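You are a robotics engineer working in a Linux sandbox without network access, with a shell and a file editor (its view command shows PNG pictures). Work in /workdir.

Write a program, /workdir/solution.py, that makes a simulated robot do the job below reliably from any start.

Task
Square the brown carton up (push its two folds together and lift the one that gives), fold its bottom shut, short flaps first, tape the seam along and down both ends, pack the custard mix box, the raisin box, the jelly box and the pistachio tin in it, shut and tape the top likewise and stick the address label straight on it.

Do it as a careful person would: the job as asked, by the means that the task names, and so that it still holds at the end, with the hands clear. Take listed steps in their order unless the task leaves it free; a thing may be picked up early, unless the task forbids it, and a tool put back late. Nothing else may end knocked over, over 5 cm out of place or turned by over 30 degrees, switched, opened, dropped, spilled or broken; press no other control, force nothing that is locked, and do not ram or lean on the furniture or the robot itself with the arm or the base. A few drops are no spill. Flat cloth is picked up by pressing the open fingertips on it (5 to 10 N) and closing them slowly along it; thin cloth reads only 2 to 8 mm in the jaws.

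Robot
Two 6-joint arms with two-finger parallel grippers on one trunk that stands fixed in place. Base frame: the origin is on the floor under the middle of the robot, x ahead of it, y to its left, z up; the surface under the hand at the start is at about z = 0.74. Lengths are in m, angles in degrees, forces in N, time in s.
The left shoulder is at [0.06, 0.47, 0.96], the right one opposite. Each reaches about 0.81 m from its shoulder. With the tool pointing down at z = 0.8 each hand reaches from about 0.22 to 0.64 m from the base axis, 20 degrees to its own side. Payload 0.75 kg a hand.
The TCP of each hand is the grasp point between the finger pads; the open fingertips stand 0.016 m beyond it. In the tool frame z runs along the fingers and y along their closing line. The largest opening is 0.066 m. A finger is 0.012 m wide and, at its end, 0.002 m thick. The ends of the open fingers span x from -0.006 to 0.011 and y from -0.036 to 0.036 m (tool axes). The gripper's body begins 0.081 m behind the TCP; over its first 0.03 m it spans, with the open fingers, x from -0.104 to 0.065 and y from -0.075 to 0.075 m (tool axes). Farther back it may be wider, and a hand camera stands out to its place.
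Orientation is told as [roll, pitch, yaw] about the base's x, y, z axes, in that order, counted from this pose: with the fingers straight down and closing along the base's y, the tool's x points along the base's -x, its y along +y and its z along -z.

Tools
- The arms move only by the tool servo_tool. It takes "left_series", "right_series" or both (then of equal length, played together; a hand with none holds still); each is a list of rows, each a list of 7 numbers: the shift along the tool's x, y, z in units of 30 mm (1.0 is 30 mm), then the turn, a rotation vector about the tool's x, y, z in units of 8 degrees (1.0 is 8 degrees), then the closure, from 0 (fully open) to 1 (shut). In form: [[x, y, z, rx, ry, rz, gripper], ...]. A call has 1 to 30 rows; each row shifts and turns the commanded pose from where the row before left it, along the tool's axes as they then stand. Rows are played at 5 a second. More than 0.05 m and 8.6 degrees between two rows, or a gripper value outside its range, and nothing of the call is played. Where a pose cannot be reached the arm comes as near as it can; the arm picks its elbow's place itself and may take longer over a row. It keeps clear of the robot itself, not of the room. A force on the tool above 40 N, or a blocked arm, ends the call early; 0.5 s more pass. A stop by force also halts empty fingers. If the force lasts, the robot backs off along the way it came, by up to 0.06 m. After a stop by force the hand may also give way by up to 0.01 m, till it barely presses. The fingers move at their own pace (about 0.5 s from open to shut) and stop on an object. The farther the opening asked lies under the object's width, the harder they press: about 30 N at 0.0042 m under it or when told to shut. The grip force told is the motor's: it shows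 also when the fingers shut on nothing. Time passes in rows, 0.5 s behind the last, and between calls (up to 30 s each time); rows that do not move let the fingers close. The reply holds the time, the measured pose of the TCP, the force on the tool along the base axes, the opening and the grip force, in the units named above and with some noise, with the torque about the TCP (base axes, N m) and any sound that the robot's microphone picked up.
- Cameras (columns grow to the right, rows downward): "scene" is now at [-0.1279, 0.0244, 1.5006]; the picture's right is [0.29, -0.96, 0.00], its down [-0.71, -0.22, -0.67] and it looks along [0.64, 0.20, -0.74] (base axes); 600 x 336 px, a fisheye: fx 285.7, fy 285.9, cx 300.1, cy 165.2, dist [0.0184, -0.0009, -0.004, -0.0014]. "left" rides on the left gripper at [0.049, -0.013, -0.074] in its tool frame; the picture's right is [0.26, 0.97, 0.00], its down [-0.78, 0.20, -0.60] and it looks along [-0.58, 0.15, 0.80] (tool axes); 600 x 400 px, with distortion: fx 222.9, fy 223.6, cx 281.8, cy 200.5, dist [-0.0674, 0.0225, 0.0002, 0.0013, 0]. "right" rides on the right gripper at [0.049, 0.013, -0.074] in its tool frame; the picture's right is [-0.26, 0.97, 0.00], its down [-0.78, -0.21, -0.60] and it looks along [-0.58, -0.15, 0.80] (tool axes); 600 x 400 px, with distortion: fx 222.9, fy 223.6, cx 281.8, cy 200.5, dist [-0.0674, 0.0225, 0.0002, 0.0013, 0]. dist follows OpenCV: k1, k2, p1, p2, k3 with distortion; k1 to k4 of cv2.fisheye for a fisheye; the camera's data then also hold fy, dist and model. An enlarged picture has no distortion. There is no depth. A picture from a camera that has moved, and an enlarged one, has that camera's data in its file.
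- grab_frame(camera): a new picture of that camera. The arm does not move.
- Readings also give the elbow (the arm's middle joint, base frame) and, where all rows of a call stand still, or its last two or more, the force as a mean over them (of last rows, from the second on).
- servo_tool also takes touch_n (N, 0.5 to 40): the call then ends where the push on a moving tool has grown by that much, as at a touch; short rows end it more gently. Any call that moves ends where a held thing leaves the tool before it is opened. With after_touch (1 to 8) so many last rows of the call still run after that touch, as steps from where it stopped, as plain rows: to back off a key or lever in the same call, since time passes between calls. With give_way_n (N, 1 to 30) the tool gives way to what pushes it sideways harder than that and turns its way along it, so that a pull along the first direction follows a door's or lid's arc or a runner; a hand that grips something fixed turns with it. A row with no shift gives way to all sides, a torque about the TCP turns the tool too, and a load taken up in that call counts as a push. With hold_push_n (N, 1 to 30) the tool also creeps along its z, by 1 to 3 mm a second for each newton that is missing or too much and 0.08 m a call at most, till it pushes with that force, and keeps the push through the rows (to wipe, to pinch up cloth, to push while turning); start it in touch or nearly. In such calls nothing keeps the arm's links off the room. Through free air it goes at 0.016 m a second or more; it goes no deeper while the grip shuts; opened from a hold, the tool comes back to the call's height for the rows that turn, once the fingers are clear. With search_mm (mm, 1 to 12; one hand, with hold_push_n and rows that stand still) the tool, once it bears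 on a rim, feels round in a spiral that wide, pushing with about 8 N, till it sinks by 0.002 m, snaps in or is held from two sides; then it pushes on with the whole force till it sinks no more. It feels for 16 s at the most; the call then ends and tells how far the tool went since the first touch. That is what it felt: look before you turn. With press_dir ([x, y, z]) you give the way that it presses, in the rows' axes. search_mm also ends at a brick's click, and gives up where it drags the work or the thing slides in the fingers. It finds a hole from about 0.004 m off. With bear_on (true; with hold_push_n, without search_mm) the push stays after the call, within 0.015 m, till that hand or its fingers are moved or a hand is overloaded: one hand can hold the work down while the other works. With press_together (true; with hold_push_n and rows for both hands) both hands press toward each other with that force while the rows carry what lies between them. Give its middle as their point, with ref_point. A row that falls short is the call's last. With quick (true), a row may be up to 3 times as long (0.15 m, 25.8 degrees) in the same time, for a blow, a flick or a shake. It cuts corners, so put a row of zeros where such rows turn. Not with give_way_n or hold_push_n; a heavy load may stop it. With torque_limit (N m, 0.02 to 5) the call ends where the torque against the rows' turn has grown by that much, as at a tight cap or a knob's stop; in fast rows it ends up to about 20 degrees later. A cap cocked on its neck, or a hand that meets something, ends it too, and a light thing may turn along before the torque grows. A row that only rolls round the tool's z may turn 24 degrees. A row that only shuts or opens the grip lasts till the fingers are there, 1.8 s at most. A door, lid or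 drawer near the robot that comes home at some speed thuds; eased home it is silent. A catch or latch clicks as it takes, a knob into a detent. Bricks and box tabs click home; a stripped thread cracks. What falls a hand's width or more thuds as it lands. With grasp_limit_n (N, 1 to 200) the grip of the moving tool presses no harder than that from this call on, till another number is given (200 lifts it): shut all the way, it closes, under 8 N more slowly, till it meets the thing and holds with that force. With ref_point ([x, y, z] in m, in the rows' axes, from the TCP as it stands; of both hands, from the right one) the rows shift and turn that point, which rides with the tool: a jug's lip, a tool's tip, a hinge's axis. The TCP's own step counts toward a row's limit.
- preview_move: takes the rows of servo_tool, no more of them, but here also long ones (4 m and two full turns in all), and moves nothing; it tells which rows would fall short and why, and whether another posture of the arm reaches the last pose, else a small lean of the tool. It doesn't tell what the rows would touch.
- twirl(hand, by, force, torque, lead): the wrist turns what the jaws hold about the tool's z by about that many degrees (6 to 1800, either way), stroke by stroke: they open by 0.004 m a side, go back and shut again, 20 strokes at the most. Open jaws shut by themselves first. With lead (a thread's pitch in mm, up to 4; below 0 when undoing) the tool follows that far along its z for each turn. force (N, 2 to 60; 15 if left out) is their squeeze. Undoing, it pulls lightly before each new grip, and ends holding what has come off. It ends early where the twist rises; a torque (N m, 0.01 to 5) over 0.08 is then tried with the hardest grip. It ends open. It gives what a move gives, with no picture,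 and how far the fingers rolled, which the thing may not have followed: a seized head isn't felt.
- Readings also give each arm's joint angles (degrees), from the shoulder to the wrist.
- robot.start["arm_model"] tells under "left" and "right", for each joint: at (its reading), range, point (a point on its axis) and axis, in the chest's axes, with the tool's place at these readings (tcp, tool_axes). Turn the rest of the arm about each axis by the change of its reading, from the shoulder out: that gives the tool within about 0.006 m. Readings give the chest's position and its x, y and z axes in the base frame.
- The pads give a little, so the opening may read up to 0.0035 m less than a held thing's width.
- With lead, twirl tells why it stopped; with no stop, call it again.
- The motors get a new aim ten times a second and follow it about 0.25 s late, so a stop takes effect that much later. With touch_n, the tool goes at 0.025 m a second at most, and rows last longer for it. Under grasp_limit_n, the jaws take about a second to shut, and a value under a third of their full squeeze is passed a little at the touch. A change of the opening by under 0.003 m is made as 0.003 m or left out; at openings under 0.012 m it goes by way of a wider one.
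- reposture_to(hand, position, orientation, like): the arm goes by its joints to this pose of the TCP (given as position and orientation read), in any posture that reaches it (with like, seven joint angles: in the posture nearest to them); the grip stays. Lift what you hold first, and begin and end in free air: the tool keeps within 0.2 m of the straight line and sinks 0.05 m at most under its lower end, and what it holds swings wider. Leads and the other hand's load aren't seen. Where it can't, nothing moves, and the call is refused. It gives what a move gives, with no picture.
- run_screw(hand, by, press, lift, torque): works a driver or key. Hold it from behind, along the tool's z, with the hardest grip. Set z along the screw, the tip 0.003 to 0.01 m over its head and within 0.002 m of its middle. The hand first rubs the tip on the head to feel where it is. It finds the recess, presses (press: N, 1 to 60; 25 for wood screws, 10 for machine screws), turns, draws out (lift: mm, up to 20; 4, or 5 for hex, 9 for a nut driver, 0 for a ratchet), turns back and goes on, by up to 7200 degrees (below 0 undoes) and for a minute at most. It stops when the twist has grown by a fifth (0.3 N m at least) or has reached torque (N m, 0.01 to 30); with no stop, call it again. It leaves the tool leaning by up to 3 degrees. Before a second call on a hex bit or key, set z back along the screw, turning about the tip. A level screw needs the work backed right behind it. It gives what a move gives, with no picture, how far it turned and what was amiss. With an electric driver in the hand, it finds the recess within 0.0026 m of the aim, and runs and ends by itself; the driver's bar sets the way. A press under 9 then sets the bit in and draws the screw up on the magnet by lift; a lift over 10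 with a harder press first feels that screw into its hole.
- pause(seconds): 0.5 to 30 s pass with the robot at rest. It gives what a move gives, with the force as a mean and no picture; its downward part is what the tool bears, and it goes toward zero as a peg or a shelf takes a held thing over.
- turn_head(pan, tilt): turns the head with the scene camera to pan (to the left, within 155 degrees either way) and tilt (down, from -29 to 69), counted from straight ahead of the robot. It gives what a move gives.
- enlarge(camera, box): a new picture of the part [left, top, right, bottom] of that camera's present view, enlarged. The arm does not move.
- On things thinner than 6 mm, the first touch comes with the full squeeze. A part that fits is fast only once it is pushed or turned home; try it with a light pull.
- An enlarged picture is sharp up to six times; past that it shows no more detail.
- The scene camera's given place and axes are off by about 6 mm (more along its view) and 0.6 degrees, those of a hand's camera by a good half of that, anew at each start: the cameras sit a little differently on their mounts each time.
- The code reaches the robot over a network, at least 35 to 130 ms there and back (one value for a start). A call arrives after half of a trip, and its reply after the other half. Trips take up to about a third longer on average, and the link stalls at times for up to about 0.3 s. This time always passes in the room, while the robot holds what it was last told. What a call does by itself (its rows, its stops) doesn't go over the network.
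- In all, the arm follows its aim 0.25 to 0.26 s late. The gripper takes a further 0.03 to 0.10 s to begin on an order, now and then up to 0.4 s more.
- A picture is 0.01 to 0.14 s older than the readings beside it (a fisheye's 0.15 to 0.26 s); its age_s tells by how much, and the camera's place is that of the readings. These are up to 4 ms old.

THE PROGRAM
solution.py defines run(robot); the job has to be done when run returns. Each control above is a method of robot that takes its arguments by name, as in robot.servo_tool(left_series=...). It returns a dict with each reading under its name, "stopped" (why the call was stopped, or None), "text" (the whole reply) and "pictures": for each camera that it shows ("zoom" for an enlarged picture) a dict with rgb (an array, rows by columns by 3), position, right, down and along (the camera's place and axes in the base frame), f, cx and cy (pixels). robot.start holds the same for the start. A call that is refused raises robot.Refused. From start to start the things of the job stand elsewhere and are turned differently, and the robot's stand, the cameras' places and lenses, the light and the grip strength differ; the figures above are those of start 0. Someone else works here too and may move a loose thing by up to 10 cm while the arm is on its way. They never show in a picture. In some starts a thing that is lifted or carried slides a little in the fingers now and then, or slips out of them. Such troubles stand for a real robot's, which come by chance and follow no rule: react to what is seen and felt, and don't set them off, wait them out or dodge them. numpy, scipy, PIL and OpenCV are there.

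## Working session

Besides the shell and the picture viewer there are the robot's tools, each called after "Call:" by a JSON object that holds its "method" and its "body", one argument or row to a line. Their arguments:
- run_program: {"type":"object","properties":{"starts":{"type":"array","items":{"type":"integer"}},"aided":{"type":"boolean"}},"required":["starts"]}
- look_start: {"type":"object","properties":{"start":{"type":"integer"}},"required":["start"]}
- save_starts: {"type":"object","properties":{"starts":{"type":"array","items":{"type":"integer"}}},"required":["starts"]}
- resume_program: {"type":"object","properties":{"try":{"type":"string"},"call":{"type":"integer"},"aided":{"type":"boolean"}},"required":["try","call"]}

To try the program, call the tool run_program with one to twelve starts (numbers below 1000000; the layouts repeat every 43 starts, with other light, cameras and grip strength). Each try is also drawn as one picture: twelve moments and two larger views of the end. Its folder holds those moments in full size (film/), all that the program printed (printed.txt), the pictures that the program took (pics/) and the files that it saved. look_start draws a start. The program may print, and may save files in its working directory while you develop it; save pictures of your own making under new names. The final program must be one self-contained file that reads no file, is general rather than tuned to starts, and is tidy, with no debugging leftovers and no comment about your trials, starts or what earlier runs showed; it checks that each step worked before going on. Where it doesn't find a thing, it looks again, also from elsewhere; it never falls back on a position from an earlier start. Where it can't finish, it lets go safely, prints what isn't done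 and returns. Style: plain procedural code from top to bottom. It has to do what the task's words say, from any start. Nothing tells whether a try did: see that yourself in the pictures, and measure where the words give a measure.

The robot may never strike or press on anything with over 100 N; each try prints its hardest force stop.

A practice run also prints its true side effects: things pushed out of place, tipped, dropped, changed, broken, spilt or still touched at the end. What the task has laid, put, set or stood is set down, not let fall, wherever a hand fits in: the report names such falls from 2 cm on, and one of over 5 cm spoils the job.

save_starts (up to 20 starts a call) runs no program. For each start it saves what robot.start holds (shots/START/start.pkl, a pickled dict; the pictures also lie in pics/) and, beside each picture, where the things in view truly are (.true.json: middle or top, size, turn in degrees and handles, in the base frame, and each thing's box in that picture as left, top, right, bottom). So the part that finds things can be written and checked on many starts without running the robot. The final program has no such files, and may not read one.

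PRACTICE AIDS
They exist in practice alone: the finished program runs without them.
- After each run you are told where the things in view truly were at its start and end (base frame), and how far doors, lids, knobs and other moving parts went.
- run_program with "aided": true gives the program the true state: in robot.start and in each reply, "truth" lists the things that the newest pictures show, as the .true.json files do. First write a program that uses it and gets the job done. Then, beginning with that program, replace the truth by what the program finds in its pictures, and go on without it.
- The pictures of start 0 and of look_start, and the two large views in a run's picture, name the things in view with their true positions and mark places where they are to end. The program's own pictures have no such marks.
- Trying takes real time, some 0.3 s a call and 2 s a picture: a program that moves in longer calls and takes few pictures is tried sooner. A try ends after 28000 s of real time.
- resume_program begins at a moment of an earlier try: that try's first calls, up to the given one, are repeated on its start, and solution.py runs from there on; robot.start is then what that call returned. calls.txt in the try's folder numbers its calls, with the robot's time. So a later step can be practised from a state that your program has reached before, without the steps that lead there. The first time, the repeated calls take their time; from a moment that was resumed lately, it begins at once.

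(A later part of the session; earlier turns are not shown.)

```bash
cd /workdir && ls runs/131_start40/pics | tail -8; tail -12 runs/131_start40/calls.txt; cat runs/131_start40/pics/$(ls runs/131_start40/pics | grep json | tail -1) | head -c 600; cat lastpics.sh
```

```text
854_scene.json
854_scene.png
855_zoom.json
855_zoom.png
856_scene.json
856_scene.png
857_zoom.json
857_zoom.png
803 1330.8 s servo_tool
804 1332.2 s servo_tool
805 1333.4 s servo_tool
806 1334.6 s servo_tool
807 1336.0 s servo_tool
808 1337.2 s servo_tool
809 1338.4 s servo_tool
810 1343.0 s servo_tool
811 1343.1 s grab_frame
812 1343.3 s enlarge
813 1343.5 s grab_frame
814 1343.7 s enlarge
{"position": [-0.1285, -0.0055, 1.4948], "right": [-0.0708, -0.9975, 0.0], "down": [-0.7863, 0.0558, -0.6153], "along": [0.6137, -0.0435, -0.7883], "f": 2238.3, "cx": -197.8, "cy": 305.9, "age_s": 0.234}#!/bin/bash
# lastpics.sh RUN CALL N: files of the last N pictures (no plain scene) taken up to that call
python3 - "$@" <<'P'
import sys,glob,json,re
run,call,n=sys.argv[1],int(sys.argv[2]),int(sys.argv[3])
calls=[l.split() for l in open(f'/workdir/runs/{run}/calls.txt') if l[0].isdigit()]
k=sum(1 for c in calls if int(c[0])<=call and c[-1] in('grab_frame','enlarge'))
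fs=[f for f in sorted(glob.glob(f'/workdir/runs/{run}/pics/*.png'),key=lambda f:int(f.split('/')[-1].split('_')[0])) if not f.split('/')[-1].startswith('000')]
print(' '.join([f for f in fs[:k] if 'scene' not in f][-n:]))
P
```

```bash
cd /workdir && cat > endpics.py <<'E'
import sys,glob,cv2,numpy as np
rows=[]
def tile(f,tag,crop=None):
    im=cv2.imread(f)
    if crop: im=im[crop[0]:crop[1],crop[2]:crop[3]]
    im=cv2.resize(im,(190,190),interpolation=cv2.INTER_AREA); im=np.clip(im*(200/np.percentile(im,93)),0,255).astype(np.uint8)
    cv2.putText(im,tag,(3,14),0,.5,(0,0,255),2); return im
for d in sorted(glob.glob(f'runs/{sys.argv[1]}_*'),key=lambda d:int(d.split('start')[1])):
    fs=sorted(glob.glob(d+'/pics/*.png'),key=lambda f:int(f.split('/')[-1].split('_')[0])); cam=[f.split('_')[-1][:-4] for f in fs]; s=d.split('start')[1]
    hits=[i for i in range(len(fs)) if cam[i:i+6]==['scene','zoom','scene','zoom','right','scene']]
    hits=hits[:1]+hits[-1:]; r=[]
    for i in hits: r+=[tile(fs[i+3],s,(60,560,40,540)),tile(fs[i+4],s,(0,260,150,410))]
    r.append(tile(fs[-3],s,(60,560,40,540)))
    rows.append(np.hstack(r+[r[0]*0]*(5-len(r))))
if len(rows)%2: rows.append(rows[0]*0)
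cv2.imwrite('v/m.png',np.vstack([np.hstack(rows[i:i+2]) for i in range(0,len(rows),2)]))
E
python3 endpics.py 131
```

```text
(no output)
```

View /workdir/v/m.png

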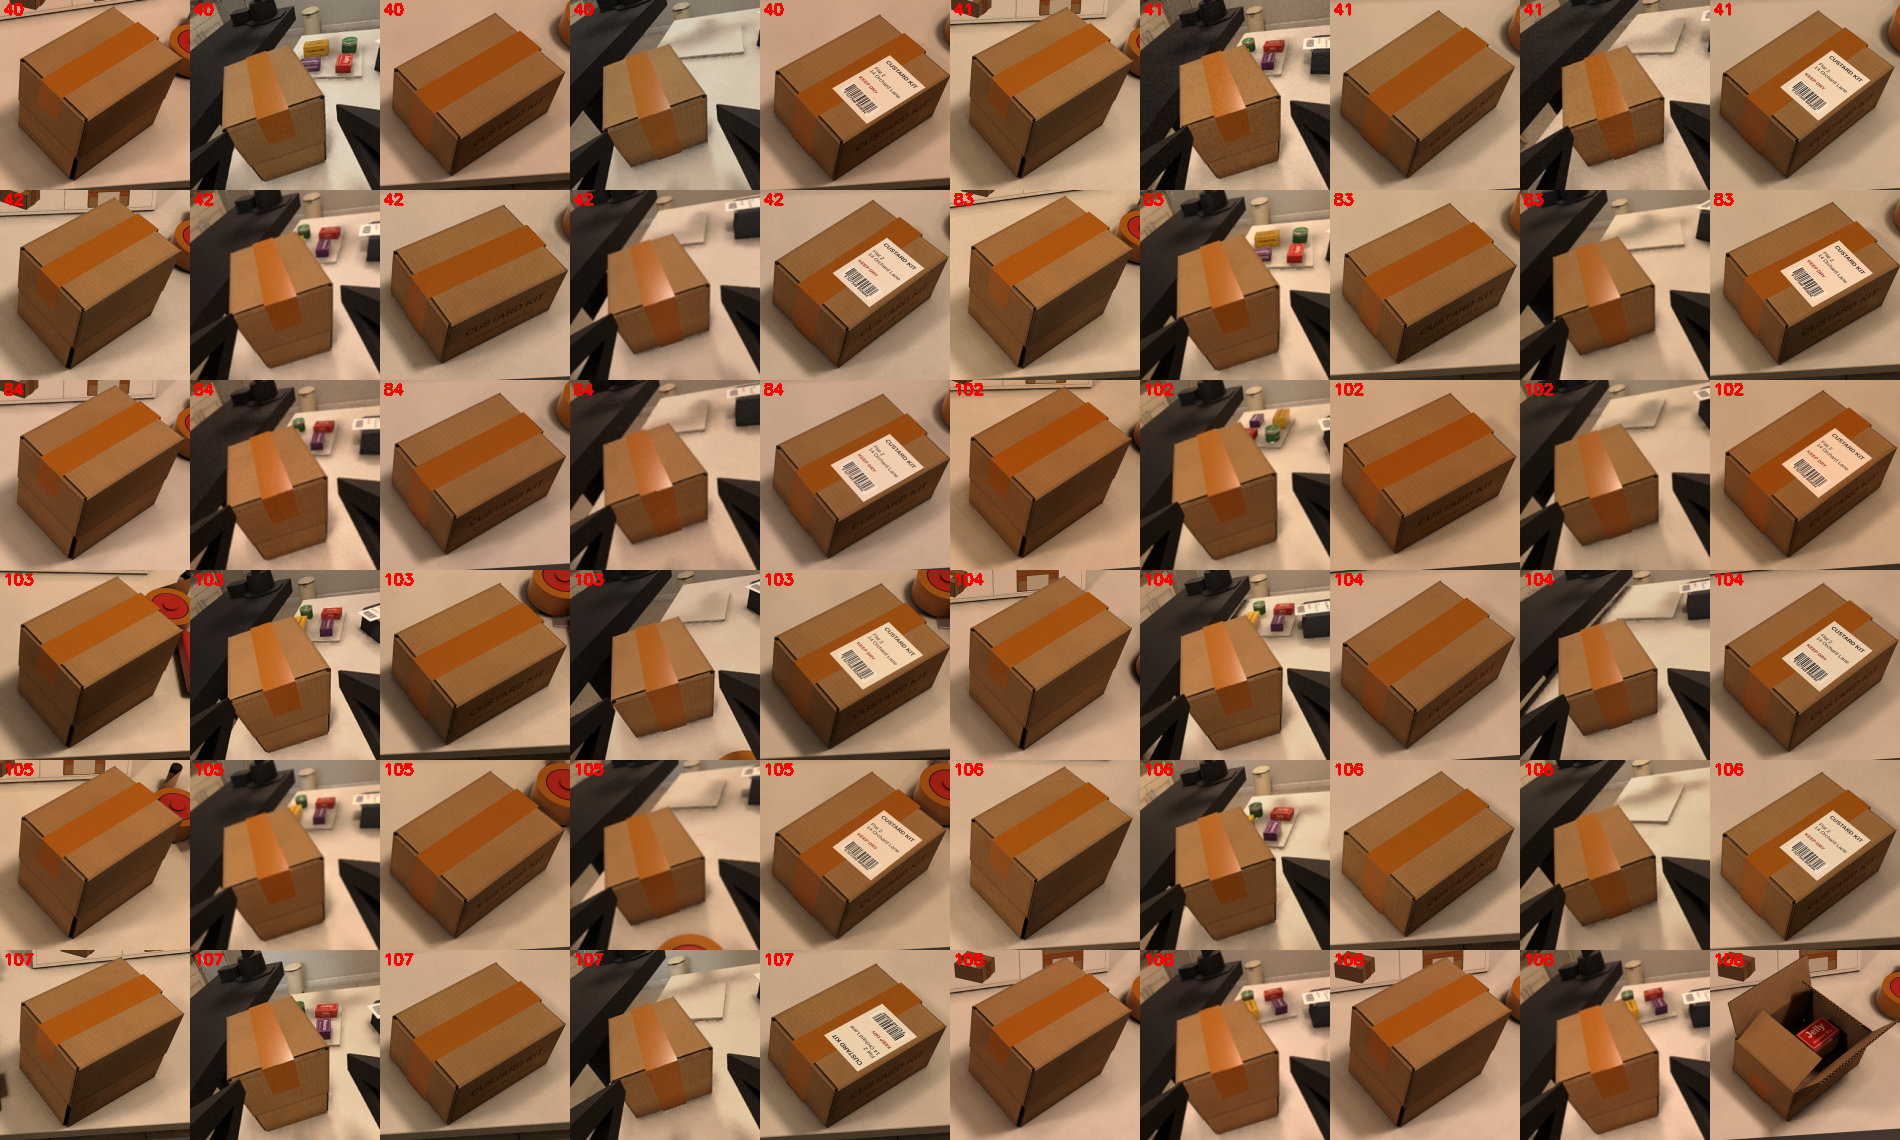

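```bash
cd /workdir && ./clean.py && cp solution.py keep/clean_e.py && rm -rf s_137 && cp -r s s_137
```

```text
unknown set()
2237 lines, longest 151
```

Call:
{"method": "run_program", "body": {
  "starts": [109,110,111,113,114,115,116,117,118,121,122,123]
}}

```text
start 109: the program ran to its end; ended at 1303 s after 773 calls; force stops 0; side effects: none; picture: runs/137_start109/film.png
truly, at the start (base frame, m): brown carton middle [0.455, -0.062, 0.742], turned -76.0 degrees; custard mix box middle [0.388, 0.145, 0.771], turned -87.0 degrees; brown carton inside top [0.41, -0.073, 0.818], turned -76.0 degrees; raisin box middle [0.498, 0.14, 0.765], turned -87.0 degrees; jelly box middle [0.498, 0.26, 0.764], turned -3.0 degrees; pistachio tin middle [0.388, 0.27, 0.771], turned -90.0 degrees; address label middle [0.653, 0.174, 0.815], turned -70.0 degrees; brown carton front bottom flap middle [0.367, -0.084, 0.742], turned to 0.0 degrees (shut 90.0, open 0.0); brown carton left bottom flap middle [0.363, -0.054, 0.748], turned to 0.0 degrees (shut 90.0, open 0.0); brown carton back bottom flap middle [0.404, -0.23, 0.751], turned to 0.0 degrees (shut 90.0, open 0.0); brown carton left wall middle [0.448, -0.033, 0.748], turned to 2.0 degrees (shut 90.0, open 0.0); brown carton back wall middle [0.492, -0.207, 0.751], turned to 178.0 degrees (shut 90.0, open 0.0); brown carton left top flap middle [0.532, -0.011, 0.748], turned to 0.0 degrees (shut 90.0, open 0.0); brown carton front top flap middle [0.544, -0.039, 0.742], turned to 0.0 degrees (shut 90.0, open 0.0); brown carton back top flap middle [0.581, -0.185, 0.751], turned to 0.0 degrees (shut 90.0, open 0.0); goods board middle [0.448, 0.2, 0.745], turned -90.0 degrees
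truly, at the end (base frame, m): brown carton middle [0.43, -0.183, 0.795], turned -61.0 degrees; raisin box middle [0.34, -0.183, 0.805], turned 119.0 degrees; address label middle [0.337, -0.234, 0.851], turned -151.0 degrees; red tape gun middle [0.517, -0.505, 0.769], turned 13.0 degrees; brown carton right wall middle [0.413, -0.314, 0.795], turned to 90.0 degrees (shut 90.0, open 0.0); brown carton right top flap middle [0.395, -0.28, 0.844], turned to 89.9 degrees (shut 90.0, open 0.0); goods board middle [0.449, 0.206, 0.745], turned -88.0 degrees; brown carton back top flap middle [0.328, -0.239, 0.848], turned to 90.2 degrees (shut 90.0, open 0.0); brown carton back wall middle [0.295, -0.257, 0.795], turned to 90.0 degrees (shut 90.0, open 0.0)
truly, parts that move: brown carton front bottom flap turns from 90 (shut) to 0 (open) degrees: 0 at the start, -3.3 to 90.3 on the way, 90 at the end; brown carton left bottom flap turns from 90 (shut) to 0 (open) degrees: 0 at the start, 0 to 106 on the way, 89.7 at the end; brown carton back bottom flap turns from 90 (shut) to 0 (open) degrees: 0 at the start, -10.2 to 90.3 on the way, 90 at the end; brown carton left wall turns from 90 (shut) to 0 (open) degrees: 2 at the start, 2 to 135 on the way, 90 at the end; brown carton back wall turns from 90 (shut) to 0 (open) degrees: 178 at the start, 45 to 178 on the way, 90 at the end; brown carton left top flap turns from 90 (shut) to 0 (open) degrees: 0 at the start, -10.4 to 102.1 on the way, 89.9 at the end; brown carton front top flap turns from 90 (shut) to 0 (open) degrees: 0 at the start, -37.6 to 90.3 on the way, 90.2 at the end; brown carton back top flap turns from 90 (shut) to 0 (open) degrees: 0 at the start, -51.8 to 90.3 on the way, 90.2 at the end
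Done: the carton is packed, taped and labelled.

start 110: the program ran to its end; ended at 1394 s after 830 calls; force stops 0; side effects: none; picture: runs/137_start110/film.png
truly, at the start (base frame, m): brown carton middle [0.369, -0.078, 0.742], turned -76.0 degrees; custard mix box middle [0.406, 0.117, 0.771], turned -12.0 degrees; brown carton inside top [0.323, -0.089, 0.818], turned -76.0 degrees; raisin box middle [0.439, 0.222, 0.765], turned -12.0 degrees; jelly box middle [0.323, 0.253, 0.764], turned 72.0 degrees; pistachio tin middle [0.285, 0.149, 0.771], turned -15.0 degrees; address label middle [0.609, 0.084, 0.815], turned -95.0 degrees; brown carton left wall middle [0.361, -0.048, 0.748], turned to 2.0 degrees (shut 90.0, open 0.0); brown carton left bottom flap middle [0.276, -0.069, 0.748], turned to 0.0 degrees (shut 90.0, open 0.0); brown carton front bottom flap middle [0.28, -0.099, 0.742], turned to 0.0 degrees (shut 90.0, open 0.0); brown carton left top flap middle [0.446, -0.028, 0.748], turned to 0.0 degrees (shut 90.0, open 0.0); brown carton front top flap middle [0.457, -0.056, 0.742], turned to 0.0 degrees (shut 90.0, open 0.0); brown carton back wall middle [0.404, -0.223, 0.751], turned to 178.0 degrees (shut 90.0, open 0.0); brown carton back bottom flap middle [0.315, -0.245, 0.751], turned to 0.0 degrees (shut 90.0, open 0.0); brown carton back top flap middle [0.493, -0.202, 0.751], turned to 0.0 degrees (shut 90.0, open 0.0); goods board middle [0.368, 0.189, 0.745], turned -15.0 degrees
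truly, at the end (base frame, m): brown carton middle [0.437, -0.168, 0.795], turned -56.0 degrees; raisin box middle [0.347, -0.174, 0.805], turned -55.0 degrees; address label middle [0.346, -0.226, 0.85], turned -147.0 degrees; red tape gun middle [0.452, -0.59, 0.769], turned 24.0 degrees; goods board middle [0.368, 0.189, 0.745], turned -15.0 degrees; brown carton right top flap middle [0.412, -0.267, 0.844], turned to 89.9 degrees (shut 90.0, open 0.0); brown carton right wall middle [0.433, -0.299, 0.795], turned to 90.4 degrees (shut 90.0, open 0.0); brown carton back top flap middle [0.341, -0.232, 0.848], turned to 90.2 degrees (shut 90.0, open 0.0); brown carton back wall middle [0.309, -0.253, 0.795], turned to 89.6 degrees (shut 90.0, open 0.0)
truly, parts that move: brown carton left wall turns from 90 (shut) to 0 (open) degrees: 2 at the start, 2 to 135 on the way, 90.4 at the end; brown carton left bottom flap turns from 90 (shut) to 0 (open) degrees: 0 at the start, 0 to 105.5 on the way, 89.7 at the end; brown carton front bottom flap turns from 90 (shut) to 0 (open) degrees: 0 at the start, -3.6 to 90.3 on the way, 90 at the end; brown carton left top flap turns from 90 (shut) to 0 (open) degrees: 0 at the start, 0 to 105.2 on the way, 89.9 at the end; brown carton front top flap turns from 90 (shut) to 0 (open) degrees: 0 at the start, -44 to 90.3 on the way, 90.2 at the end; brown carton back wall turns from 90 (shut) to 0 (open) degrees: 178 at the start, 45 to 178 on the way, 89.6 at the end; brown carton back bottom flap turns from 90 (shut) to 0 (open) degrees: 0 at the start, -10.5 to 90.3 on the way, 90 at the end; brown carton back top flap turns from 90 (shut) to 0 (open) degrees: 0 at the start, -52.7 to 90.3 on the way, 90.2 at the end
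Trouble while trying to pack the pistachio tin: a move was stopped in row 4 (right hand): the held thing left the tool; the commanded pose is now the measured one
Trouble while trying to pack the raisin box: a move was stopped in row 4 (left hand): the held thing left the tool; the commanded pose is now the measured one
Done: the carton is packed, taped and labelled.

start 111: the program ran to its end; ended at 1281 s after 773 calls; force stops 0; side effects: none; picture: runs/137_start111/film.png
truly, at the start (base frame, m): brown carton middle [0.443, -0.088, 0.742], turned -98.0 degrees; custard mix box middle [0.314, 0.176, 0.771], turned -110.0 degrees; brown carton inside top [0.396, -0.081, 0.818], turned -98.0 degrees; raisin box middle [0.413, 0.128, 0.765], turned -110.0 degrees; jelly box middle [0.46, 0.238, 0.764], turned -26.0 degrees; pistachio tin middle [0.362, 0.291, 0.771], turned -113.0 degrees; address label middle [0.614, 0.137, 0.815], turned -77.0 degrees; brown carton left bottom flap middle [0.361, -0.046, 0.748], turned to 0.0 degrees (shut 90.0, open 0.0); brown carton front bottom flap middle [0.352, -0.075, 0.742], turned to 0.0 degrees (shut 90.0, open 0.0); brown carton back bottom flap middle [0.33, -0.223, 0.751], turned to 0.0 degrees (shut 90.0, open 0.0); brown carton left wall middle [0.447, -0.058, 0.748], turned to 2.0 degrees (shut 90.0, open 0.0); brown carton back wall middle [0.421, -0.236, 0.751], turned to 178.0 degrees (shut 90.0, open 0.0); brown carton left top flap middle [0.534, -0.071, 0.748], turned to 0.0 degrees (shut 90.0, open 0.0); goods board middle [0.39, 0.203, 0.745], turned -113.0 degrees; brown carton front top flap middle [0.533, -0.102, 0.742], turned to 0.0 degrees (shut 90.0, open 0.0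); brown carton back top flap middle [0.511, -0.25, 0.751], turned to 0.0 degrees (shut 90.0, open 0.0)
truly, at the end (base frame, m): brown carton middle [0.426, -0.186, 0.795], turned -60.0 degrees; raisin box middle [0.334, -0.184, 0.805], turned 119.0 degrees; address label middle [0.33, -0.239, 0.85], turned -150.0 degrees; red tape gun middle [0.476, -0.441, 0.769], turned 12.0 degrees; brown carton right top flap middle [0.393, -0.283, 0.844], turned to 89.8 degrees (shut 90.0, open 0.0); brown carton right wall middle [0.411, -0.317, 0.795], turned to 90.1 degrees (shut 90.0, open 0.0); goods board middle [0.39, 0.206, 0.745], turned -112.0 degrees; brown carton back top flap middle [0.325, -0.243, 0.848], turned to 90.1 degrees (shut 90.0, open 0.0); brown carton back wall middle [0.292, -0.261, 0.795], turned to 89.9 degrees (shut 90.0, open 0.0)
truly, parts that move: brown carton left bottom flap turns from 90 (shut) to 0 (open) degrees: 0 at the start, 0 to 105.4 on the way, 89.7 at the end; brown carton front bottom flap turns from 90 (shut) to 0 (open) degrees: 0 at the start, -3.7 to 90.3 on the way, 90 at the end; brown carton back bottom flap turns from 90 (shut) to 0 (open) degrees: 0 at the start, -11.2 to 90.3 on the way, 90 at the end; brown carton left wall turns from 90 (shut) to 0 (open) degrees: 2 at the start, 2 to 135 on the way, 90 at the end; brown carton back wall turns from 90 (shut) to 0 (open) degrees: 178 at the start, 45 to 178 on the way, 89.9 at the end; brown carton left top flap turns from 90 (shut) to 0 (open) degrees: 0 at the start, -5.5 to 99.8 on the way, 89.8 at the end; brown carton front top flap turns from 90 (shut) to 0 (open) degrees: 0 at the start, -48.2 to 90.3 on the way, 90.1 at the end; brown carton back top flap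 turns from 90 (shut) to 0 (open) degrees: 0 at the start, -51 to 90.3 on the way, 90.1 at the end
Done: the carton is packed, taped and labelled.

start 113: the program ran to its end; ended at 1456 s after 842 calls; force stops 0; side effects: none; picture: runs/137_start113/film.png
truly, at the start (base frame, m): custard mix box middle [0.338, 0.095, 0.771], turned -87.0 degrees; brown carton inside top [0.449, -0.118, 0.818], turned -100.0 degrees; raisin box middle [0.448, 0.09, 0.765], turned -87.0 degrees; jelly box middle [0.448, 0.21, 0.764], turned -3.0 degrees; pistachio tin middle [0.338, 0.22, 0.771], turned -90.0 degrees; address label middle [0.654, 0.119, 0.815], turned -119.0 degrees; brown carton left bottom flap middle [0.414, -0.082, 0.748], turned to 0.0 degrees (shut 90.0, open 0.0); brown carton front bottom flap middle [0.405, -0.111, 0.742], turned to 0.0 degrees (shut 90.0, open 0.0); brown carton back bottom flap middle [0.38, -0.259, 0.751], turned to 0.0 degrees (shut 90.0, open 0.0); brown carton left wall middle [0.5, -0.097, 0.748], turned to 2.0 degrees (shut 90.0, open 0.0); brown carton back wall middle [0.47, -0.274, 0.751], turned to 178.0 degrees (shut 90.0, open 0.0); goods board middle [0.398, 0.15, 0.745], turned -90.0 degrees; brown carton left top flap middle [0.586, -0.111, 0.748], turned to 0.0 degrees (shut 90.0, open 0.0); brown carton front top flap middle [0.585, -0.142, 0.742], turned to 0.0 degrees (shut 90.0, open 0.0); brown carton back top flap middle [0.56, -0.289, 0.751], turned to 0.0 degrees (shut 90.0, open 0.0)
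truly, at the end (base frame, m): brown carton middle [0.446, -0.167, 0.795], turned -61.0 degrees; raisin box middle [0.359, -0.167, 0.805], turned -62.0 degrees; address label middle [0.353, -0.224, 0.85], turned -151.0 degrees; red tape gun middle [0.522, -0.562, 0.769], turned 18.0 degrees; brown carton right top flap middle [0.412, -0.264, 0.844], turned to 89.9 degrees (shut 90.0, open 0.0); brown carton right wall middle [0.431, -0.298, 0.795], turned to 90.0 degrees (shut 90.0, open 0.0)
truly, parts that move: brown carton left bottom flap turns from 90 (shut) to 0 (open) degrees: 0 at the start, 0 to 105.5 on the way, 89.7 at the end; brown carton front bottom flap turns from 90 (shut) to 0 (open) degrees: 0 at the start, -3.8 to 90.3 on the way, 90 at the end; brown carton back bottom flap turns from 90 (shut) to 0 (open) degrees: 0 at the start, -12 to 90.3 on the way, 90 at the end; brown carton left wall turns from 90 (shut) to 0 (open) degrees: 2 at the start, 2 to 134.3 on the way, 90 at the end; brown carton back wall turns from 90 (shut) to 0 (open) degrees: 178 at the start, 45.7 to 178 on the way, 90 at the end; brown carton left top flap turns from 90 (shut) to 0 (open) degrees: 0 at the start, -12 to 105.7 on the way, 90 at the end; brown carton front top flap turns from 90 (shut) to 0 (open) degrees: 0 at the start, -28.6 to 90.3 on the way, 90.2 at the end; brown carton back top flap turns from 90 (shut) to 0 (open) degrees: 0 at the start, -49.6 to 90.3 on the way, 90.2 at the end
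Trouble while trying to shut and tape the bottom: a move was stopped in row 6 (right hand): the held thing left the tool; the commanded pose is now the measured one
Done: the carton is packed, taped and labelled.

start 114: the program ran to its end; ended at 1424 s after 840 calls; force stops 0; side effects: none; picture: runs/137_start114/film.png
truly, at the start (base frame, m): brown carton middle [0.391, -0.165, 0.742], turned -69.0 degrees; custard mix box middle [0.318, 0.102, 0.771], turned -92.0 degrees; brown carton inside top [0.346, -0.181, 0.818], turned -69.0 degrees; raisin box middle [0.427, 0.088, 0.765], turned -92.0 degrees; jelly box middle [0.437, 0.208, 0.764], turned -8.0 degrees; pistachio tin middle [0.328, 0.227, 0.771], turned -95.0 degrees; address label middle [0.614, 0.045, 0.815], turned -73.0 degrees; goods board middle [0.382, 0.152, 0.745], turned -95.0 degrees; brown carton left bottom flap middle [0.298, -0.167, 0.748], turned to 0.0 degrees (shut 90.0, open 0.0); brown carton left wall middle [0.38, -0.137, 0.748], turned to 2.0 degrees (shut 90.0, open 0.0); brown carton front bottom flap middle [0.305, -0.197, 0.742], turned to 0.0 degrees (shut 90.0, open 0.0); brown carton left top flap middle [0.462, -0.106, 0.748], turned to 0.0 degrees (shut 90.0, open 0.0); brown carton front top flap middle [0.476, -0.133, 0.742], turned to 0.0 degrees (shut 90.0, open 0.0); brown carton back bottom flap middle [0.358, -0.337, 0.751], turned to 0.0 degrees (shut 90.0, open 0.0); brown carton back wall middle [0.443, -0.305, 0.751], turned to 178.0 degrees (shut 90.0, open 0.0); label feeder middle [0.639, 0.053, 0.777], turned -73.0 degrees
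truly, at the end (base frame, m): brown carton middle [0.441, -0.176, 0.795], turned -61.0 degrees; raisin box middle [0.354, -0.176, 0.805], turned 119.0 degrees; address label middle [0.345, -0.227, 0.85], turned 29.0 degrees; red tape gun middle [0.52, -0.513, 0.769], turned 28.0 degrees; brown carton right top flap middle [0.408, -0.274, 0.844], turned to 89.8 degrees (shut 90.0, open 0.0); brown carton right wall middle [0.427, -0.307, 0.795], turned to 89.7 degrees (shut 90.0, open 0.0); brown carton back top flap middle [0.341, -0.233, 0.848], turned to 90.2 degrees (shut 90.0, open 0.0); brown carton back wall middle [0.308, -0.252, 0.795], turned to 90.3 degrees (shut 90.0, open 0.0); goods board middle [0.382, 0.152, 0.745], turned -95.0 degrees
truly, parts that move: brown carton left bottom flap turns from 90 (shut) to 0 (open) degrees: 0 at the start, 0 to 105.9 on the way, 89.7 at the end; brown carton left wall turns from 90 (shut) to 0 (open) degrees: 2 at the start, 2 to 135 on the way, 89.7 at the end; brown carton front bottom flap turns from 90 (shut) to 0 (open) degrees: 0 at the start, -3.2 to 90.3 on the way, 90 at the end; brown carton left top flap turns from 90 (shut) to 0 (open) degrees: 0 at the start, -13.7 to 105.3 on the way, 89.8 at the end; brown carton front top flap turns from 90 (shut) to 0 (open) degrees: 0 at the start, -29.4 to 90.3 on the way, 90.2 at the end; brown carton back bottom flap turns from 90 (shut) to 0 (open) degrees: 0 at the start, -11.4 to 90.3 on the way, 90 at the end; brown carton back wall turns from 90 (shut) to 0 (open) degrees: 178 at the start, 45 to 178 on the way, 90.3 at the end; brown carton back top flap turns from 90 (shut) to 0 (open) degrees: 0 at the start, -51.8 to 90.3 on the way, 90.2 at the end
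Trouble while trying to square the carton up: a fingertip has slipped off its fold
Done: the carton is packed, taped and labelled.

start 115: the program ran to its end; ended at 1234 s after 727 calls; force stops 0; side effects: none; picture: runs/137_start115/film.png
truly, at the start (base frame, m): brown carton middle [0.397, -0.119, 0.742], turned -74.0 degrees; custard mix box middle [0.321, 0.095, 0.771], turned -90.0 degrees; brown carton inside top [0.352, -0.132, 0.818], turned -74.0 degrees; raisin box middle [0.43, 0.085, 0.765], turned -90.0 degrees; jelly box middle [0.436, 0.205, 0.764], turned -6.0 degrees; pistachio tin middle [0.327, 0.22, 0.771], turned -93.0 degrees; address label middle [0.644, 0.064, 0.815], turned -105.0 degrees; goods board middle [0.383, 0.147, 0.745], turned -93.0 degrees; brown carton left bottom flap middle [0.305, -0.114, 0.748], turned to 0.0 degrees (shut 90.0, open 0.0); brown carton left wall middle [0.389, -0.09, 0.748], turned to 2.0 degrees (shut 90.0, open 0.0); brown carton front bottom flap middle [0.31, -0.144, 0.742], turned to 0.0 degrees (shut 90.0, open 0.0); brown carton left top flap middle [0.473, -0.065, 0.748], turned to 0.0 degrees (shut 90.0, open 0.0); brown carton front top flap middle [0.485, -0.093, 0.742], turned to 0.0 degrees (shut 90.0, open 0.0); brown carton back bottom flap middle [0.352, -0.288, 0.751], turned to 0.0 degrees (shut 90.0, open 0.0); brown carton back wall middle [0.439, -0.262, 0.751], turned to 178.0 degrees (shut 90.0, open 0.0); brown carton back top flap middle [0.527, -0.237, 0.751], turned to 0.0 degrees (shut 90.0, open 0.0)
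truly, at the end (base frame, m): brown carton middle [0.448, -0.172, 0.795], turned -62.0 degrees; raisin box middle [0.359, -0.167, 0.805], turned 118.0 degrees; address label middle [0.356, -0.225, 0.85], turned -153.0 degrees; red tape gun middle [0.522, -0.501, 0.769], turned 34.0 degrees; brown carton right wall middle [0.43, -0.303, 0.795], turned to 89.3 degrees (shut 90.0, open 0.0); brown carton right top flap middle [0.412, -0.27, 0.844], turned to 89.9 degrees (shut 90.0, open 0.0); brown carton back top flap middle [0.347, -0.228, 0.848], turned to 90.2 degrees (shut 90.0, open 0.0); goods board middle [0.383, 0.147, 0.745], turned -93.0 degrees; brown carton back wall middle [0.313, -0.246, 0.795], turned to 90.7 degrees (shut 90.0, open 0.0)
truly, parts that move: brown carton left bottom flap turns from 90 (shut) to 0 (open) degrees: 0 at the start, 0 to 105.9 on the way, 89.7 at the end; brown carton left wall turns from 90 (shut) to 0 (open) degrees: 2 at the start, 2 to 134.3 on the way, 89.3 at the end; brown carton front bottom flap turns from 90 (shut) to 0 (open) degrees: 0 at the start, -3 to 90.3 on the way, 90 at the end; brown carton left top flap turns from 90 (shut) to 0 (open) degrees: 0 at the start, -10.1 to 105.4 on the way, 89.9 at the end; brown carton front top flap turns from 90 (shut) to 0 (open) degrees: 0 at the start, -25.4 to 90.3 on the way, 90.2 at the end; brown carton back bottom flap turns from 90 (shut) to 0 (open) degrees: 0 at the start, -10.6 to 90.3 on the way, 90 at the end; brown carton back wall turns from 90 (shut) to 0 (open) degrees: 178 at the start, 45.7 to 178 on the way, 90.7 at the end; brown carton back top flap turns from 90 (shut) to 0 (open) degrees: 0 at the start, -52.6 to 90.3 on the way, 90.2 at the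 end
Done: the carton is packed, taped and labelled.

start 116: the program ran to its end; ended at 1293 s after 758 calls; force stops 0; side effects: none; picture: runs/137_start116/film.png
truly, at the start (base frame, m): brown carton middle [0.384, -0.113, 0.742], turned -55.0 degrees; custard mix box middle [0.323, 0.125, 0.771], turned -89.0 degrees; brown carton inside top [0.346, -0.14, 0.818], turned -55.0 degrees; raisin box middle [0.433, 0.116, 0.765], turned -89.0 degrees; jelly box middle [0.437, 0.236, 0.764], turned -5.0 degrees; pistachio tin middle [0.328, 0.25, 0.771], turned -92.0 degrees; address label middle [0.622, 0.151, 0.815], turned -67.0 degrees; goods board middle [0.385, 0.178, 0.745], turned -92.0 degrees; brown carton left bottom flap middle [0.295, -0.139, 0.748], turned to 0.0 degrees (shut 90.0, open 0.0); brown carton left wall middle [0.367, -0.089, 0.748], turned to 2.0 degrees (shut 90.0, open 0.0); brown carton front bottom flap middle [0.31, -0.166, 0.742], turned to 0.0 degrees (shut 90.0, open 0.0); brown carton left top flap middle [0.438, -0.038, 0.748], turned to 0.0 degrees (shut 90.0, open 0.0); brown carton back bottom flap middle [0.397, -0.288, 0.751], turned to 0.0 degrees (shut 90.0, open 0.0); brown carton front top flap middle [0.459, -0.06, 0.742], turned to 0.0 degrees (shut 90.0, open 0.0); brown carton back wall middle [0.471, -0.235, 0.751], turned to 178.0 degrees (shut 90.0, open 0.0); label feeder middle [0.645, 0.161, 0.777], turned -67.0 degrees
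truly, at the end (base frame, m): brown carton middle [0.437, -0.172, 0.795], turned -61.0 degrees; raisin box middle [0.349, -0.173, 0.805], turned 119.0 degrees; address label middle [0.346, -0.226, 0.85], turned -151.0 degrees; red tape gun middle [0.552, -0.527, 0.769], turned 3.0 degrees; brown carton right wall middle [0.421, -0.303, 0.795], turned to 90.1 degrees (shut 90.0, open 0.0); brown carton right top flap middle [0.403, -0.269, 0.844], turned to 89.9 degrees (shut 90.0, open 0.0); goods board middle [0.385, 0.178, 0.745], turned -92.0 degrees; brown carton back top flap middle [0.335, -0.228, 0.848], turned to 90.2 degrees (shut 90.0, open 0.0); brown carton back wall middle [0.302, -0.247, 0.795], turned to 89.9 degrees (shut 90.0, open 0.0)
truly, parts that move: brown carton left bottom flap turns from 90 (shut) to 0 (open) degrees: 0 at the start, 0 to 105.6 on the way, 89.7 at the end; brown carton left wall turns from 90 (shut) to 0 (open) degrees: 2 at the start, 2 to 135 on the way, 90.1 at the end; brown carton front bottom flap turns from 90 (shut) to 0 (open) degrees: 0 at the start, -2.9 to 90.3 on the way, 90 at the end; brown carton left top flap turns from 90 (shut) to 0 (open) degrees: 0 at the start, -12.4 to 105.5 on the way, 89.9 at the end; brown carton back bottom flap turns from 90 (shut) to 0 (open) degrees: 0 at the start, -11 to 90.3 on the way, 90 at the end; brown carton front top flap turns from 90 (shut) to 0 (open) degrees: 0 at the start, -29.6 to 90.3 on the way, 90.2 at the end; brown carton back wall turns from 90 (shut) to 0 (open) degrees: 178 at the start, 45 to 178 on the way, 89.9 at the end; brown carton back top flap turns from 90 (shut) to 0 (open) degrees: 0 at the start, -51.5 to 90.3 on the way, 90.2 at the end
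Done: the carton is packed, taped and labelled.

start 117: the program ran to its end; ended at 1579 s after 929 calls; force stops 1, the hardest at 42 N; side effects: none; picture: runs/137_start117/film.png
truly, at the start (base frame, m): brown carton middle [0.457, -0.073, 0.742], turned -80.0 degrees; custard mix box middle [0.328, 0.159, 0.771], turned -95.0 degrees; brown carton inside top [0.411, -0.081, 0.818], turned -80.0 degrees; raisin box middle [0.436, 0.138, 0.765], turned -95.0 degrees; jelly box middle [0.453, 0.257, 0.764], turned -11.0 degrees; pistachio tin middle [0.346, 0.283, 0.771], turned -98.0 degrees; address label middle [0.668, 0.099, 0.815], turned -89.0 degrees; brown carton left bottom flap middle [0.366, -0.059, 0.748], turned to 0.0 degrees (shut 90.0, open 0.0); brown carton front bottom flap middle [0.367, -0.089, 0.742], turned to 0.0 degrees (shut 90.0, open 0.0); brown carton left wall middle [0.452, -0.043, 0.748], turned to 2.0 degrees (shut 90.0, open 0.0); brown carton back bottom flap middle [0.394, -0.236, 0.751], turned to 0.0 degrees (shut 90.0, open 0.0); brown carton back wall middle [0.484, -0.22, 0.751], turned to 178.0 degrees (shut 90.0, open 0.0); goods board middle [0.395, 0.205, 0.745], turned -98.0 degrees; brown carton left top flap middle [0.538, -0.027, 0.748], turned to 0.0 degrees (shut 90.0, open 0.0); brown carton front top flap middle [0.547, -0.056, 0.742], turned to 0.0 degrees (shut 90.0, open 0.0); brown carton back top flap middle [0.574, -0.204, 0.751], turned to 0.0 degrees (shut 90.0, open 0.0)
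truly, at the end (base frame, m): brown carton middle [0.437, -0.181, 0.795], turned -63.0 degrees; raisin box middle [0.348, -0.176, 0.805], turned 117.0 degrees; address label middle [0.341, -0.232, 0.85], turned -152.0 degrees; red tape gun middle [0.504, -0.578, 0.769], turned 10.0 degrees; goods board middle [0.395, 0.205, 0.745], turned -98.0 degrees; brown carton right top flap middle [0.4, -0.277, 0.844], turned to 89.9 degrees (shut 90.0, open 0.0); brown carton right wall middle [0.417, -0.311, 0.795], turned to 90.0 degrees (shut 90.0, open 0.0); brown carton back top flap middle [0.334, -0.233, 0.848], turned to 90.2 degrees (shut 90.0, open 0.0); brown carton back wall middle [0.3, -0.25, 0.795], turned to 90.0 degrees (shut 90.0, open 0.0)
truly, parts that move: brown carton left bottom flap turns from 90 (shut) to 0 (open) degrees: 0 at the start, 0 to 105.4 on the way, 89.7 at the end; brown carton front bottom flap turns from 90 (shut) to 0 (open) degrees: 0 at the start, -3.3 to 90.3 on the way, 90 at the end; brown carton left wall turns from 90 (shut) to 0 (open) degrees: 2 at the start, 2 to 135 on the way, 90 at the end; brown carton back bottom flap turns from 90 (shut) to 0 (open) degrees: 0 at the start, -11.1 to 90.3 on the way, 90 at the end; brown carton back wall turns from 90 (shut) to 0 (open) degrees: 178 at the start, 45 to 178 on the way, 90 at the end; brown carton left top flap turns from 90 (shut) to 0 (open) degrees: 0 at the start, -11.1 to 102.4 on the way, 89.9 at the end; brown carton front top flap turns from 90 (shut) to 0 (open) degrees: 0 at the start, -28.2 to 90.3 on the way, 90.2 at the end; brown carton back top flap turns from 90 (shut) to 0 (open) degrees: 0 at the start, -50.9 to 90.3 on the way, 90.2 at the end
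Trouble while trying to shut and tape the bottom: a move was stopped in row 7 (right hand): the held thing left the tool; the commanded pose is now the measured one
Trouble while trying to pack the pistachio tin: a move was stopped in row 4 (right hand): the held thing left the tool; the commanded pose is now the measured one
Trouble while trying to pack the jelly box: a move was stopped in row 4 (right hand): the held thing left the tool; the commanded pose is now the measured one
Trouble while trying to shut and tape the top: a move was stopped in row 3 (right hand): the force on the tool passed its limit at 42 N (the readings are from after the stop); the commanded pose is now the measured one
Done: the carton is packed, taped and labelled.

start 118: the program ran to its end; ended at 1325 s after 823 calls; force stops 0; side effects: none; picture: runs/137_start118/film.png
truly, at the start (base frame, m): brown carton middle [0.447, -0.125, 0.742], turned -90.0 degrees; custard mix box middle [0.375, 0.221, 0.771], turned -170.0 degrees; brown carton inside top [0.4, -0.125, 0.818], turned -90.0 degrees; raisin box middle [0.384, 0.112, 0.765], turned -170.0 degrees; jelly box middle [0.503, 0.127, 0.764], turned -86.0 degrees; pistachio tin middle [0.499, 0.238, 0.771], turned -173.0 degrees; address label middle [0.622, 0.1, 0.815], turned -90.0 degrees; goods board middle [0.437, 0.169, 0.745], turned -173.0 degrees; brown carton left bottom flap middle [0.36, -0.095, 0.748], turned to 0.0 degrees (shut 90.0, open 0.0); brown carton front bottom flap middle [0.356, -0.125, 0.742], turned to 0.0 degrees (shut 90.0, open 0.0); brown carton left wall middle [0.447, -0.095, 0.748], turned to 2.0 degrees (shut 90.0, open 0.0); brown carton back bottom flap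 middle [0.356, -0.275, 0.751], turned to 0.0 degrees (shut 90.0, open 0.0); brown carton back wall middle [0.447, -0.275, 0.751], turned to 178.0 degrees (shut 90.0, open 0.0); brown carton left top flap middle [0.535, -0.095, 0.748], turned to 0.0 degrees (shut 90.0, open 0.0); brown carton front top flap middle [0.539, -0.125, 0.742], turned to 0.0 degrees (shut 90.0, open 0.0); brown carton back top flap middle [0.539, -0.275, 0.751], turned to 0.0 degrees (shut 90.0, open 0.0)
truly, at the end (base frame, m): brown carton middle [0.44, -0.171, 0.795], turned -61.0 degrees; raisin box middle [0.355, -0.17, 0.805], turned -61.0 degrees; address label middle [0.349, -0.223, 0.85], turned -151.0 degrees; red tape gun middle [0.53, -0.537, 0.769], turned 11.0 degrees; brown carton right top flap middle [0.407, -0.269, 0.844], turned to 89.9 degrees (shut 90.0, open 0.0); brown carton right wall middle [0.426, -0.302, 0.795], turned to 89.5 degrees (shut 90.0, open 0.0); brown carton back top flap middle [0.34, -0.229, 0.848], turned to 90.2 degrees (shut 90.0, open 0.0); brown carton back wall middle [0.307, -0.247, 0.795], turned to 90.5 degrees (shut 90.0, open 0.0); goods board middle [0.437, 0.169, 0.745], turned -173.0 degrees
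truly, parts that move: brown carton left bottom flap turns from 90 (shut) to 0 (open) degrees: 0 at the start, 0 to 106.1 on the way, 89.7 at the end; brown carton front bottom flap turns from 90 (shut) to 0 (open) degrees: 0 at the start, -3.7 to 90.3 on the way, 90 at the end; brown carton left wall turns from 90 (shut) to 0 (open) degrees: 2 at the start, 2 to 135 on the way, 89.5 at the end; brown carton back bottom flap turns from 90 (shut) to 0 (open) degrees: 0 at the start, -9.5 to 90.3 on the way, 90 at the end; brown carton back wall turns from 90 (shut) to 0 (open) degrees: 178 at the start, 45 to 178 on the way, 90.5 at the end; brown carton left top flap turns from 90 (shut) to 0 (open) degrees: 0 at the start, -10.8 to 104.7 on the way, 89.9 at the end; brown carton front top flap turns from 90 (shut) to 0 (open) degrees: 0 at the start, -28.4 to 90.3 on the way, 90.2 at the end; brown carton back top flap turns from 90 (shut) to 0 (open) degrees: 0 at the start, -50.1 to 90.3 on the way, 90.2 at the end
Done: the carton is packed, taped and labelled.

start 121: the program ran to its end; ended at 1273 s after 771 calls; force stops 0; side effects: none; picture: runs/137_start121/film.png
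truly, at the start (base frame, m): brown carton middle [0.364, -0.12, 0.742], turned -94.0 degrees; custard mix box middle [0.408, 0.144, 0.771], turned -13.0 degrees; brown carton inside top [0.317, -0.117, 0.818], turned -94.0 degrees; raisin box middle [0.444, 0.249, 0.765], turned -13.0 degrees; jelly box middle [0.328, 0.282, 0.764], turned 71.0 degrees; pistachio tin middle [0.288, 0.179, 0.771], turned -16.0 degrees; address label middle [0.583, 0.169, 0.815], turned -107.0 degrees; brown carton left wall middle [0.366, -0.09, 0.748], turned to 2.0 degrees (shut 90.0, open 0.0); brown carton left bottom flap middle [0.279, -0.084, 0.748], turned to 0.0 degrees (shut 90.0, open 0.0); brown carton front bottom flap middle [0.273, -0.114, 0.742], turned to 0.0 degrees (shut 90.0, open 0.0); brown carton left top flap middle [0.454, -0.096, 0.748], turned to 0.0 degrees (shut 90.0, open 0.0); brown carton front top flap middle [0.456, -0.127, 0.742], turned to 0.0 degrees (shut 90.0, open 0.0); brown carton back wall middle [0.354, -0.27, 0.751], turned to 178.0 degrees (shut 90.0, open 0.0); brown carton back bottom flap middle [0.263, -0.264, 0.751], turned to 0.0 degrees (shut 90.0, open 0.0); brown carton back top flap middle [0.445, -0.276, 0.751], turned to 0.0 degrees (shut 90.0, open 0.0); goods board middle [0.372, 0.217, 0.745], turned -16.0 degrees
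truly, at the end (base frame, m): brown carton middle [0.433, -0.175, 0.795], turned -59.0 degrees; raisin box middle [0.344, -0.178, 0.805], turned 121.0 degrees; address label middle [0.343, -0.232, 0.85], turned -148.0 degrees; red tape gun middle [0.439, -0.536, 0.769], turned 0.0 degrees; goods board middle [0.372, 0.217, 0.745], turned -16.0 degrees; brown carton right top flap middle [0.403, -0.274, 0.844], turned to 89.8 degrees (shut 90.0, open 0.0); brown carton right wall middle [0.423, -0.307, 0.795], turned to 89.7 degrees (shut 90.0, open 0.0); brown carton back top flap middle [0.334, -0.236, 0.848], turned to 90.1 degrees (shut 90.0, open 0.0); brown carton back wall middle [0.302, -0.256, 0.795], turned to 90.3 degrees (shut 90.0, open 0.0)
truly, parts that move: brown carton left wall turns from 90 (shut) to 0 (open) degrees: 2 at the start, 2 to 133.8 on the way, 89.7 at the end; brown carton left bottom flap turns from 90 (shut) to 0 (open) degrees: 0 at the start, 0 to 105 on the way, 89.7 at the end; brown carton front bottom flap turns from 90 (shut) to 0 (open) degrees: 0 at the start, -4.5 to 90.3 on the way, 90 at the end; brown carton left top flap turns from 90 (shut) to 0 (open) degrees: 0 at the start, -5.4 to 102.7 on the way, 89.8 at the end; brown carton front top flap turns from 90 (shut) to 0 (open) degrees: 0 at the start, -44.9 to 90.3 on the way, 90.1 at the end; brown carton back wall turns from 90 (shut) to 0 (open) degrees: 178 at the start, 46.2 to 178 on the way, 90.3 at the end; brown carton back bottom flap turns from 90 (shut) to 0 (open) degrees: 0 at the start, -10.8 to 90.3 on the way, 90 at the end; brown carton back top flap turns from 90 (shut) to 0 (open) degrees: 0 at the start, -50.6 to 90.3 on the way, 90.1 at the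 end
Done: the carton is packed, taped and labelled.

start 122: the program ran to its end; ended at 1235 s after 733 calls; force stops 0; side effects: none; picture: runs/137_start122/film.png
truly, at the start (base frame, m): brown carton middle [0.351, -0.07, 0.742], turned -71.0 degrees; custard mix box middle [0.327, 0.281, 0.771], turned 170.0 degrees; brown carton inside top [0.306, -0.086, 0.818], turned -71.0 degrees; raisin box middle [0.298, 0.175, 0.765], turned 170.0 degrees; jelly box middle [0.415, 0.149, 0.764], turned -106.0 degrees; pistachio tin middle [0.449, 0.254, 0.771], turned 167.0 degrees; address label middle [0.611, 0.12, 0.815], turned -87.0 degrees; brown carton left wall middle [0.341, -0.042, 0.748], turned to 2.0 degrees (shut 90.0, open 0.0); goods board middle [0.368, 0.211, 0.745], turned 167.0 degrees; brown carton left bottom flap middle [0.258, -0.071, 0.748], turned to 0.0 degrees (shut 90.0, open 0.0); brown carton front bottom flap middle [0.265, -0.1, 0.742], turned to 0.0 degrees (shut 90.0, open 0.0); brown carton left top flap middle [0.423, -0.013, 0.748], turned to 0.0 degrees (shut 90.0, open 0.0); brown carton front top flap middle [0.437, -0.04, 0.742], turned to 0.0 degrees (shut 90.0, open 0.0); brown carton back wall middle [0.4, -0.212, 0.751], turned to 178.0 degrees (shut 90.0, open 0.0); brown carton back bottom flap middle [0.314, -0.242, 0.751], turned to 0.0 degrees (shut 90.0, open 0.0); brown carton back top flap middle [0.487, -0.181, 0.751], turned to 0.0 degrees (shut 90.0, open 0.0)
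truly, at the end (base frame, m): brown carton middle [0.438, -0.176, 0.795], turned -62.0 degrees; raisin box middle [0.354, -0.176, 0.805], turned -62.0 degrees; address label middle [0.344, -0.23, 0.85], turned -152.0 degrees; red tape gun middle [0.458, -0.502, 0.769], turned 6.0 degrees; goods board middle [0.368, 0.211, 0.745], turned 167.0 degrees; brown carton right wall middle [0.421, -0.307, 0.795], turned to 89.8 degrees (shut 90.0, open 0.0); brown carton right top flap middle [0.403, -0.273, 0.844], turned to 89.9 degrees (shut 90.0, open 0.0); brown carton back top flap middle [0.337, -0.232, 0.848], turned to 90.2 degrees (shut 90.0, open 0.0)
truly, parts that move: brown carton left wall turns from 90 (shut) to 0 (open) degrees: 2 at the start, 2 to 135 on the way, 89.8 at the end; brown carton left bottom flap turns from 90 (shut) to 0 (open) degrees: 0 at the start, 0 to 105.8 on the way, 89.7 at the end; brown carton front bottom flap turns from 90 (shut) to 0 (open) degrees: 0 at the start, -3.1 to 90.3 on the way, 90 at the end; brown carton left top flap turns from 90 (shut) to 0 (open) degrees: 0 at the start, -10.6 to 102.5 on the way, 89.9 at the end; brown carton front top flap turns from 90 (shut) to 0 (open) degrees: 0 at the start, -27.4 to 90.3 on the way, 90.2 at the end; brown carton back wall turns from 90 (shut) to 0 (open) degrees: 178 at the start, 45 to 178 on the way, 90.2 at the end; brown carton back bottom flap turns from 90 (shut) to 0 (open) degrees: 0 at the start, -10.5 to 90.3 on the way, 90 at the end; brown carton back top flap turns from 90 (shut) to 0 (open) degrees: 0 at the start, -52.1 to 90.3 on the way, 90.2 at the end
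Done: the carton is packed, taped and labelled.

start 123: the program ran to its end; ended at 1450 s after 870 calls; force stops 0; side effects: none; picture: runs/137_start123/film.png
truly, at the start (base frame, m): brown carton middle [0.332, -0.105, 0.742], turned -83.0 degrees; custard mix box middle [0.287, 0.151, 0.771], turned -92.0 degrees; brown carton inside top [0.286, -0.111, 0.818], turned -83.0 degrees; raisin box middle [0.396, 0.136, 0.765], turned -92.0 degrees; jelly box middle [0.406, 0.256, 0.764], turned -8.0 degrees; pistachio tin middle [0.298, 0.275, 0.771], turned -95.0 degrees; address label middle [0.596, 0.09, 0.815], turned -65.0 degrees; brown carton left wall middle [0.329, -0.075, 0.748], turned to 2.0 degrees (shut 90.0, open 0.0); brown carton left bottom flap middle [0.242, -0.086, 0.748], turned to 0.0 degrees (shut 90.0, open 0.0); brown carton front bottom flap middle [0.242, -0.117, 0.742], turned to 0.0 degrees (shut 90.0, open 0.0); brown carton back wall middle [0.351, -0.254, 0.751], turned to 178.0 degrees (shut 90.0, open 0.0); brown carton left top flap middle [0.415, -0.064, 0.748], turned to 0.0 degrees (shut 90.0, open 0.0); brown carton front top flap middle [0.423, -0.094, 0.742], turned to 0.0 degrees (shut 90.0, open 0.0); brown carton back bottom flap middle [0.261, -0.266, 0.751], turned to 0.0 degrees (shut 90.0, open 0.0); brown carton back top flap middle [0.442, -0.243, 0.751], turned to 0.0 degrees (shut 90.0, open 0.0); goods board middle [0.351, 0.2, 0.745], turned -95.0 degrees
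truly, at the end (base frame, m): brown carton middle [0.435, -0.184, 0.795], turned -56.0 degrees; raisin box middle [0.349, -0.193, 0.805], turned 124.0 degrees; address label middle [0.342, -0.244, 0.85], turned 34.0 degrees; red tape gun middle [0.476, -0.472, 0.769], turned 9.0 degrees; goods board middle [0.351, 0.2, 0.745], turned -95.0 degrees; brown carton right top flap middle [0.409, -0.284, 0.844], turned to 89.9 degrees (shut 90.0, open 0.0); brown carton right wall middle [0.43, -0.316, 0.795], turned to 89.8 degrees (shut 90.0, open 0.0); brown carton back top flap middle [0.339, -0.248, 0.848], turned to 90.2 degrees (shut 90.0, open 0.0); brown carton back wall middle [0.307, -0.27, 0.795], turned to 90.2 degrees (shut 90.0, open 0.0)
truly, parts that move: brown carton left wall turns from 90 (shut) to 0 (open) degrees: 2 at the start, 2 to 135 on the way, 89.8 at the end; brown carton left bottom flap turns from 90 (shut) to 0 (open) degrees: 0 at the start, 0 to 105.6 on the way, 89.7 at the end; brown carton front bottom flap turns from 90 (shut) to 0 (open) degrees: 0 at the start, -4.1 to 90.3 on the way, 90 at the end; brown carton back wall turns from 90 (shut) to 0 (open) degrees: 178 at the start, 45 to 178 on the way, 90.2 at the end; brown carton left top flap turns from 90 (shut) to 0 (open) degrees: 0 at the start, 0 to 105.8 on the way, 89.9 at the end; brown carton front top flap turns from 90 (shut) to 0 (open) degrees: 0 at the start, -53.9 to 90.3 on the way, 90.2 at the end; brown carton back bottom flap turns from 90 (shut) to 0 (open) degrees: 0 at the start, -11.5 to 90.3 on the way, 90 at the end; brown carton back top flap turns from 90 (shut) to 0 (open) degrees: 0 at the start, -47.8 to 90.3 on the way, 90.2 at the end
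Trouble while trying to shut and tape the top: a move was stopped in row 8 (right hand): the held thing left the tool; the commanded pose is now the measured one
Done: the carton is packed, taped and labelled.
```

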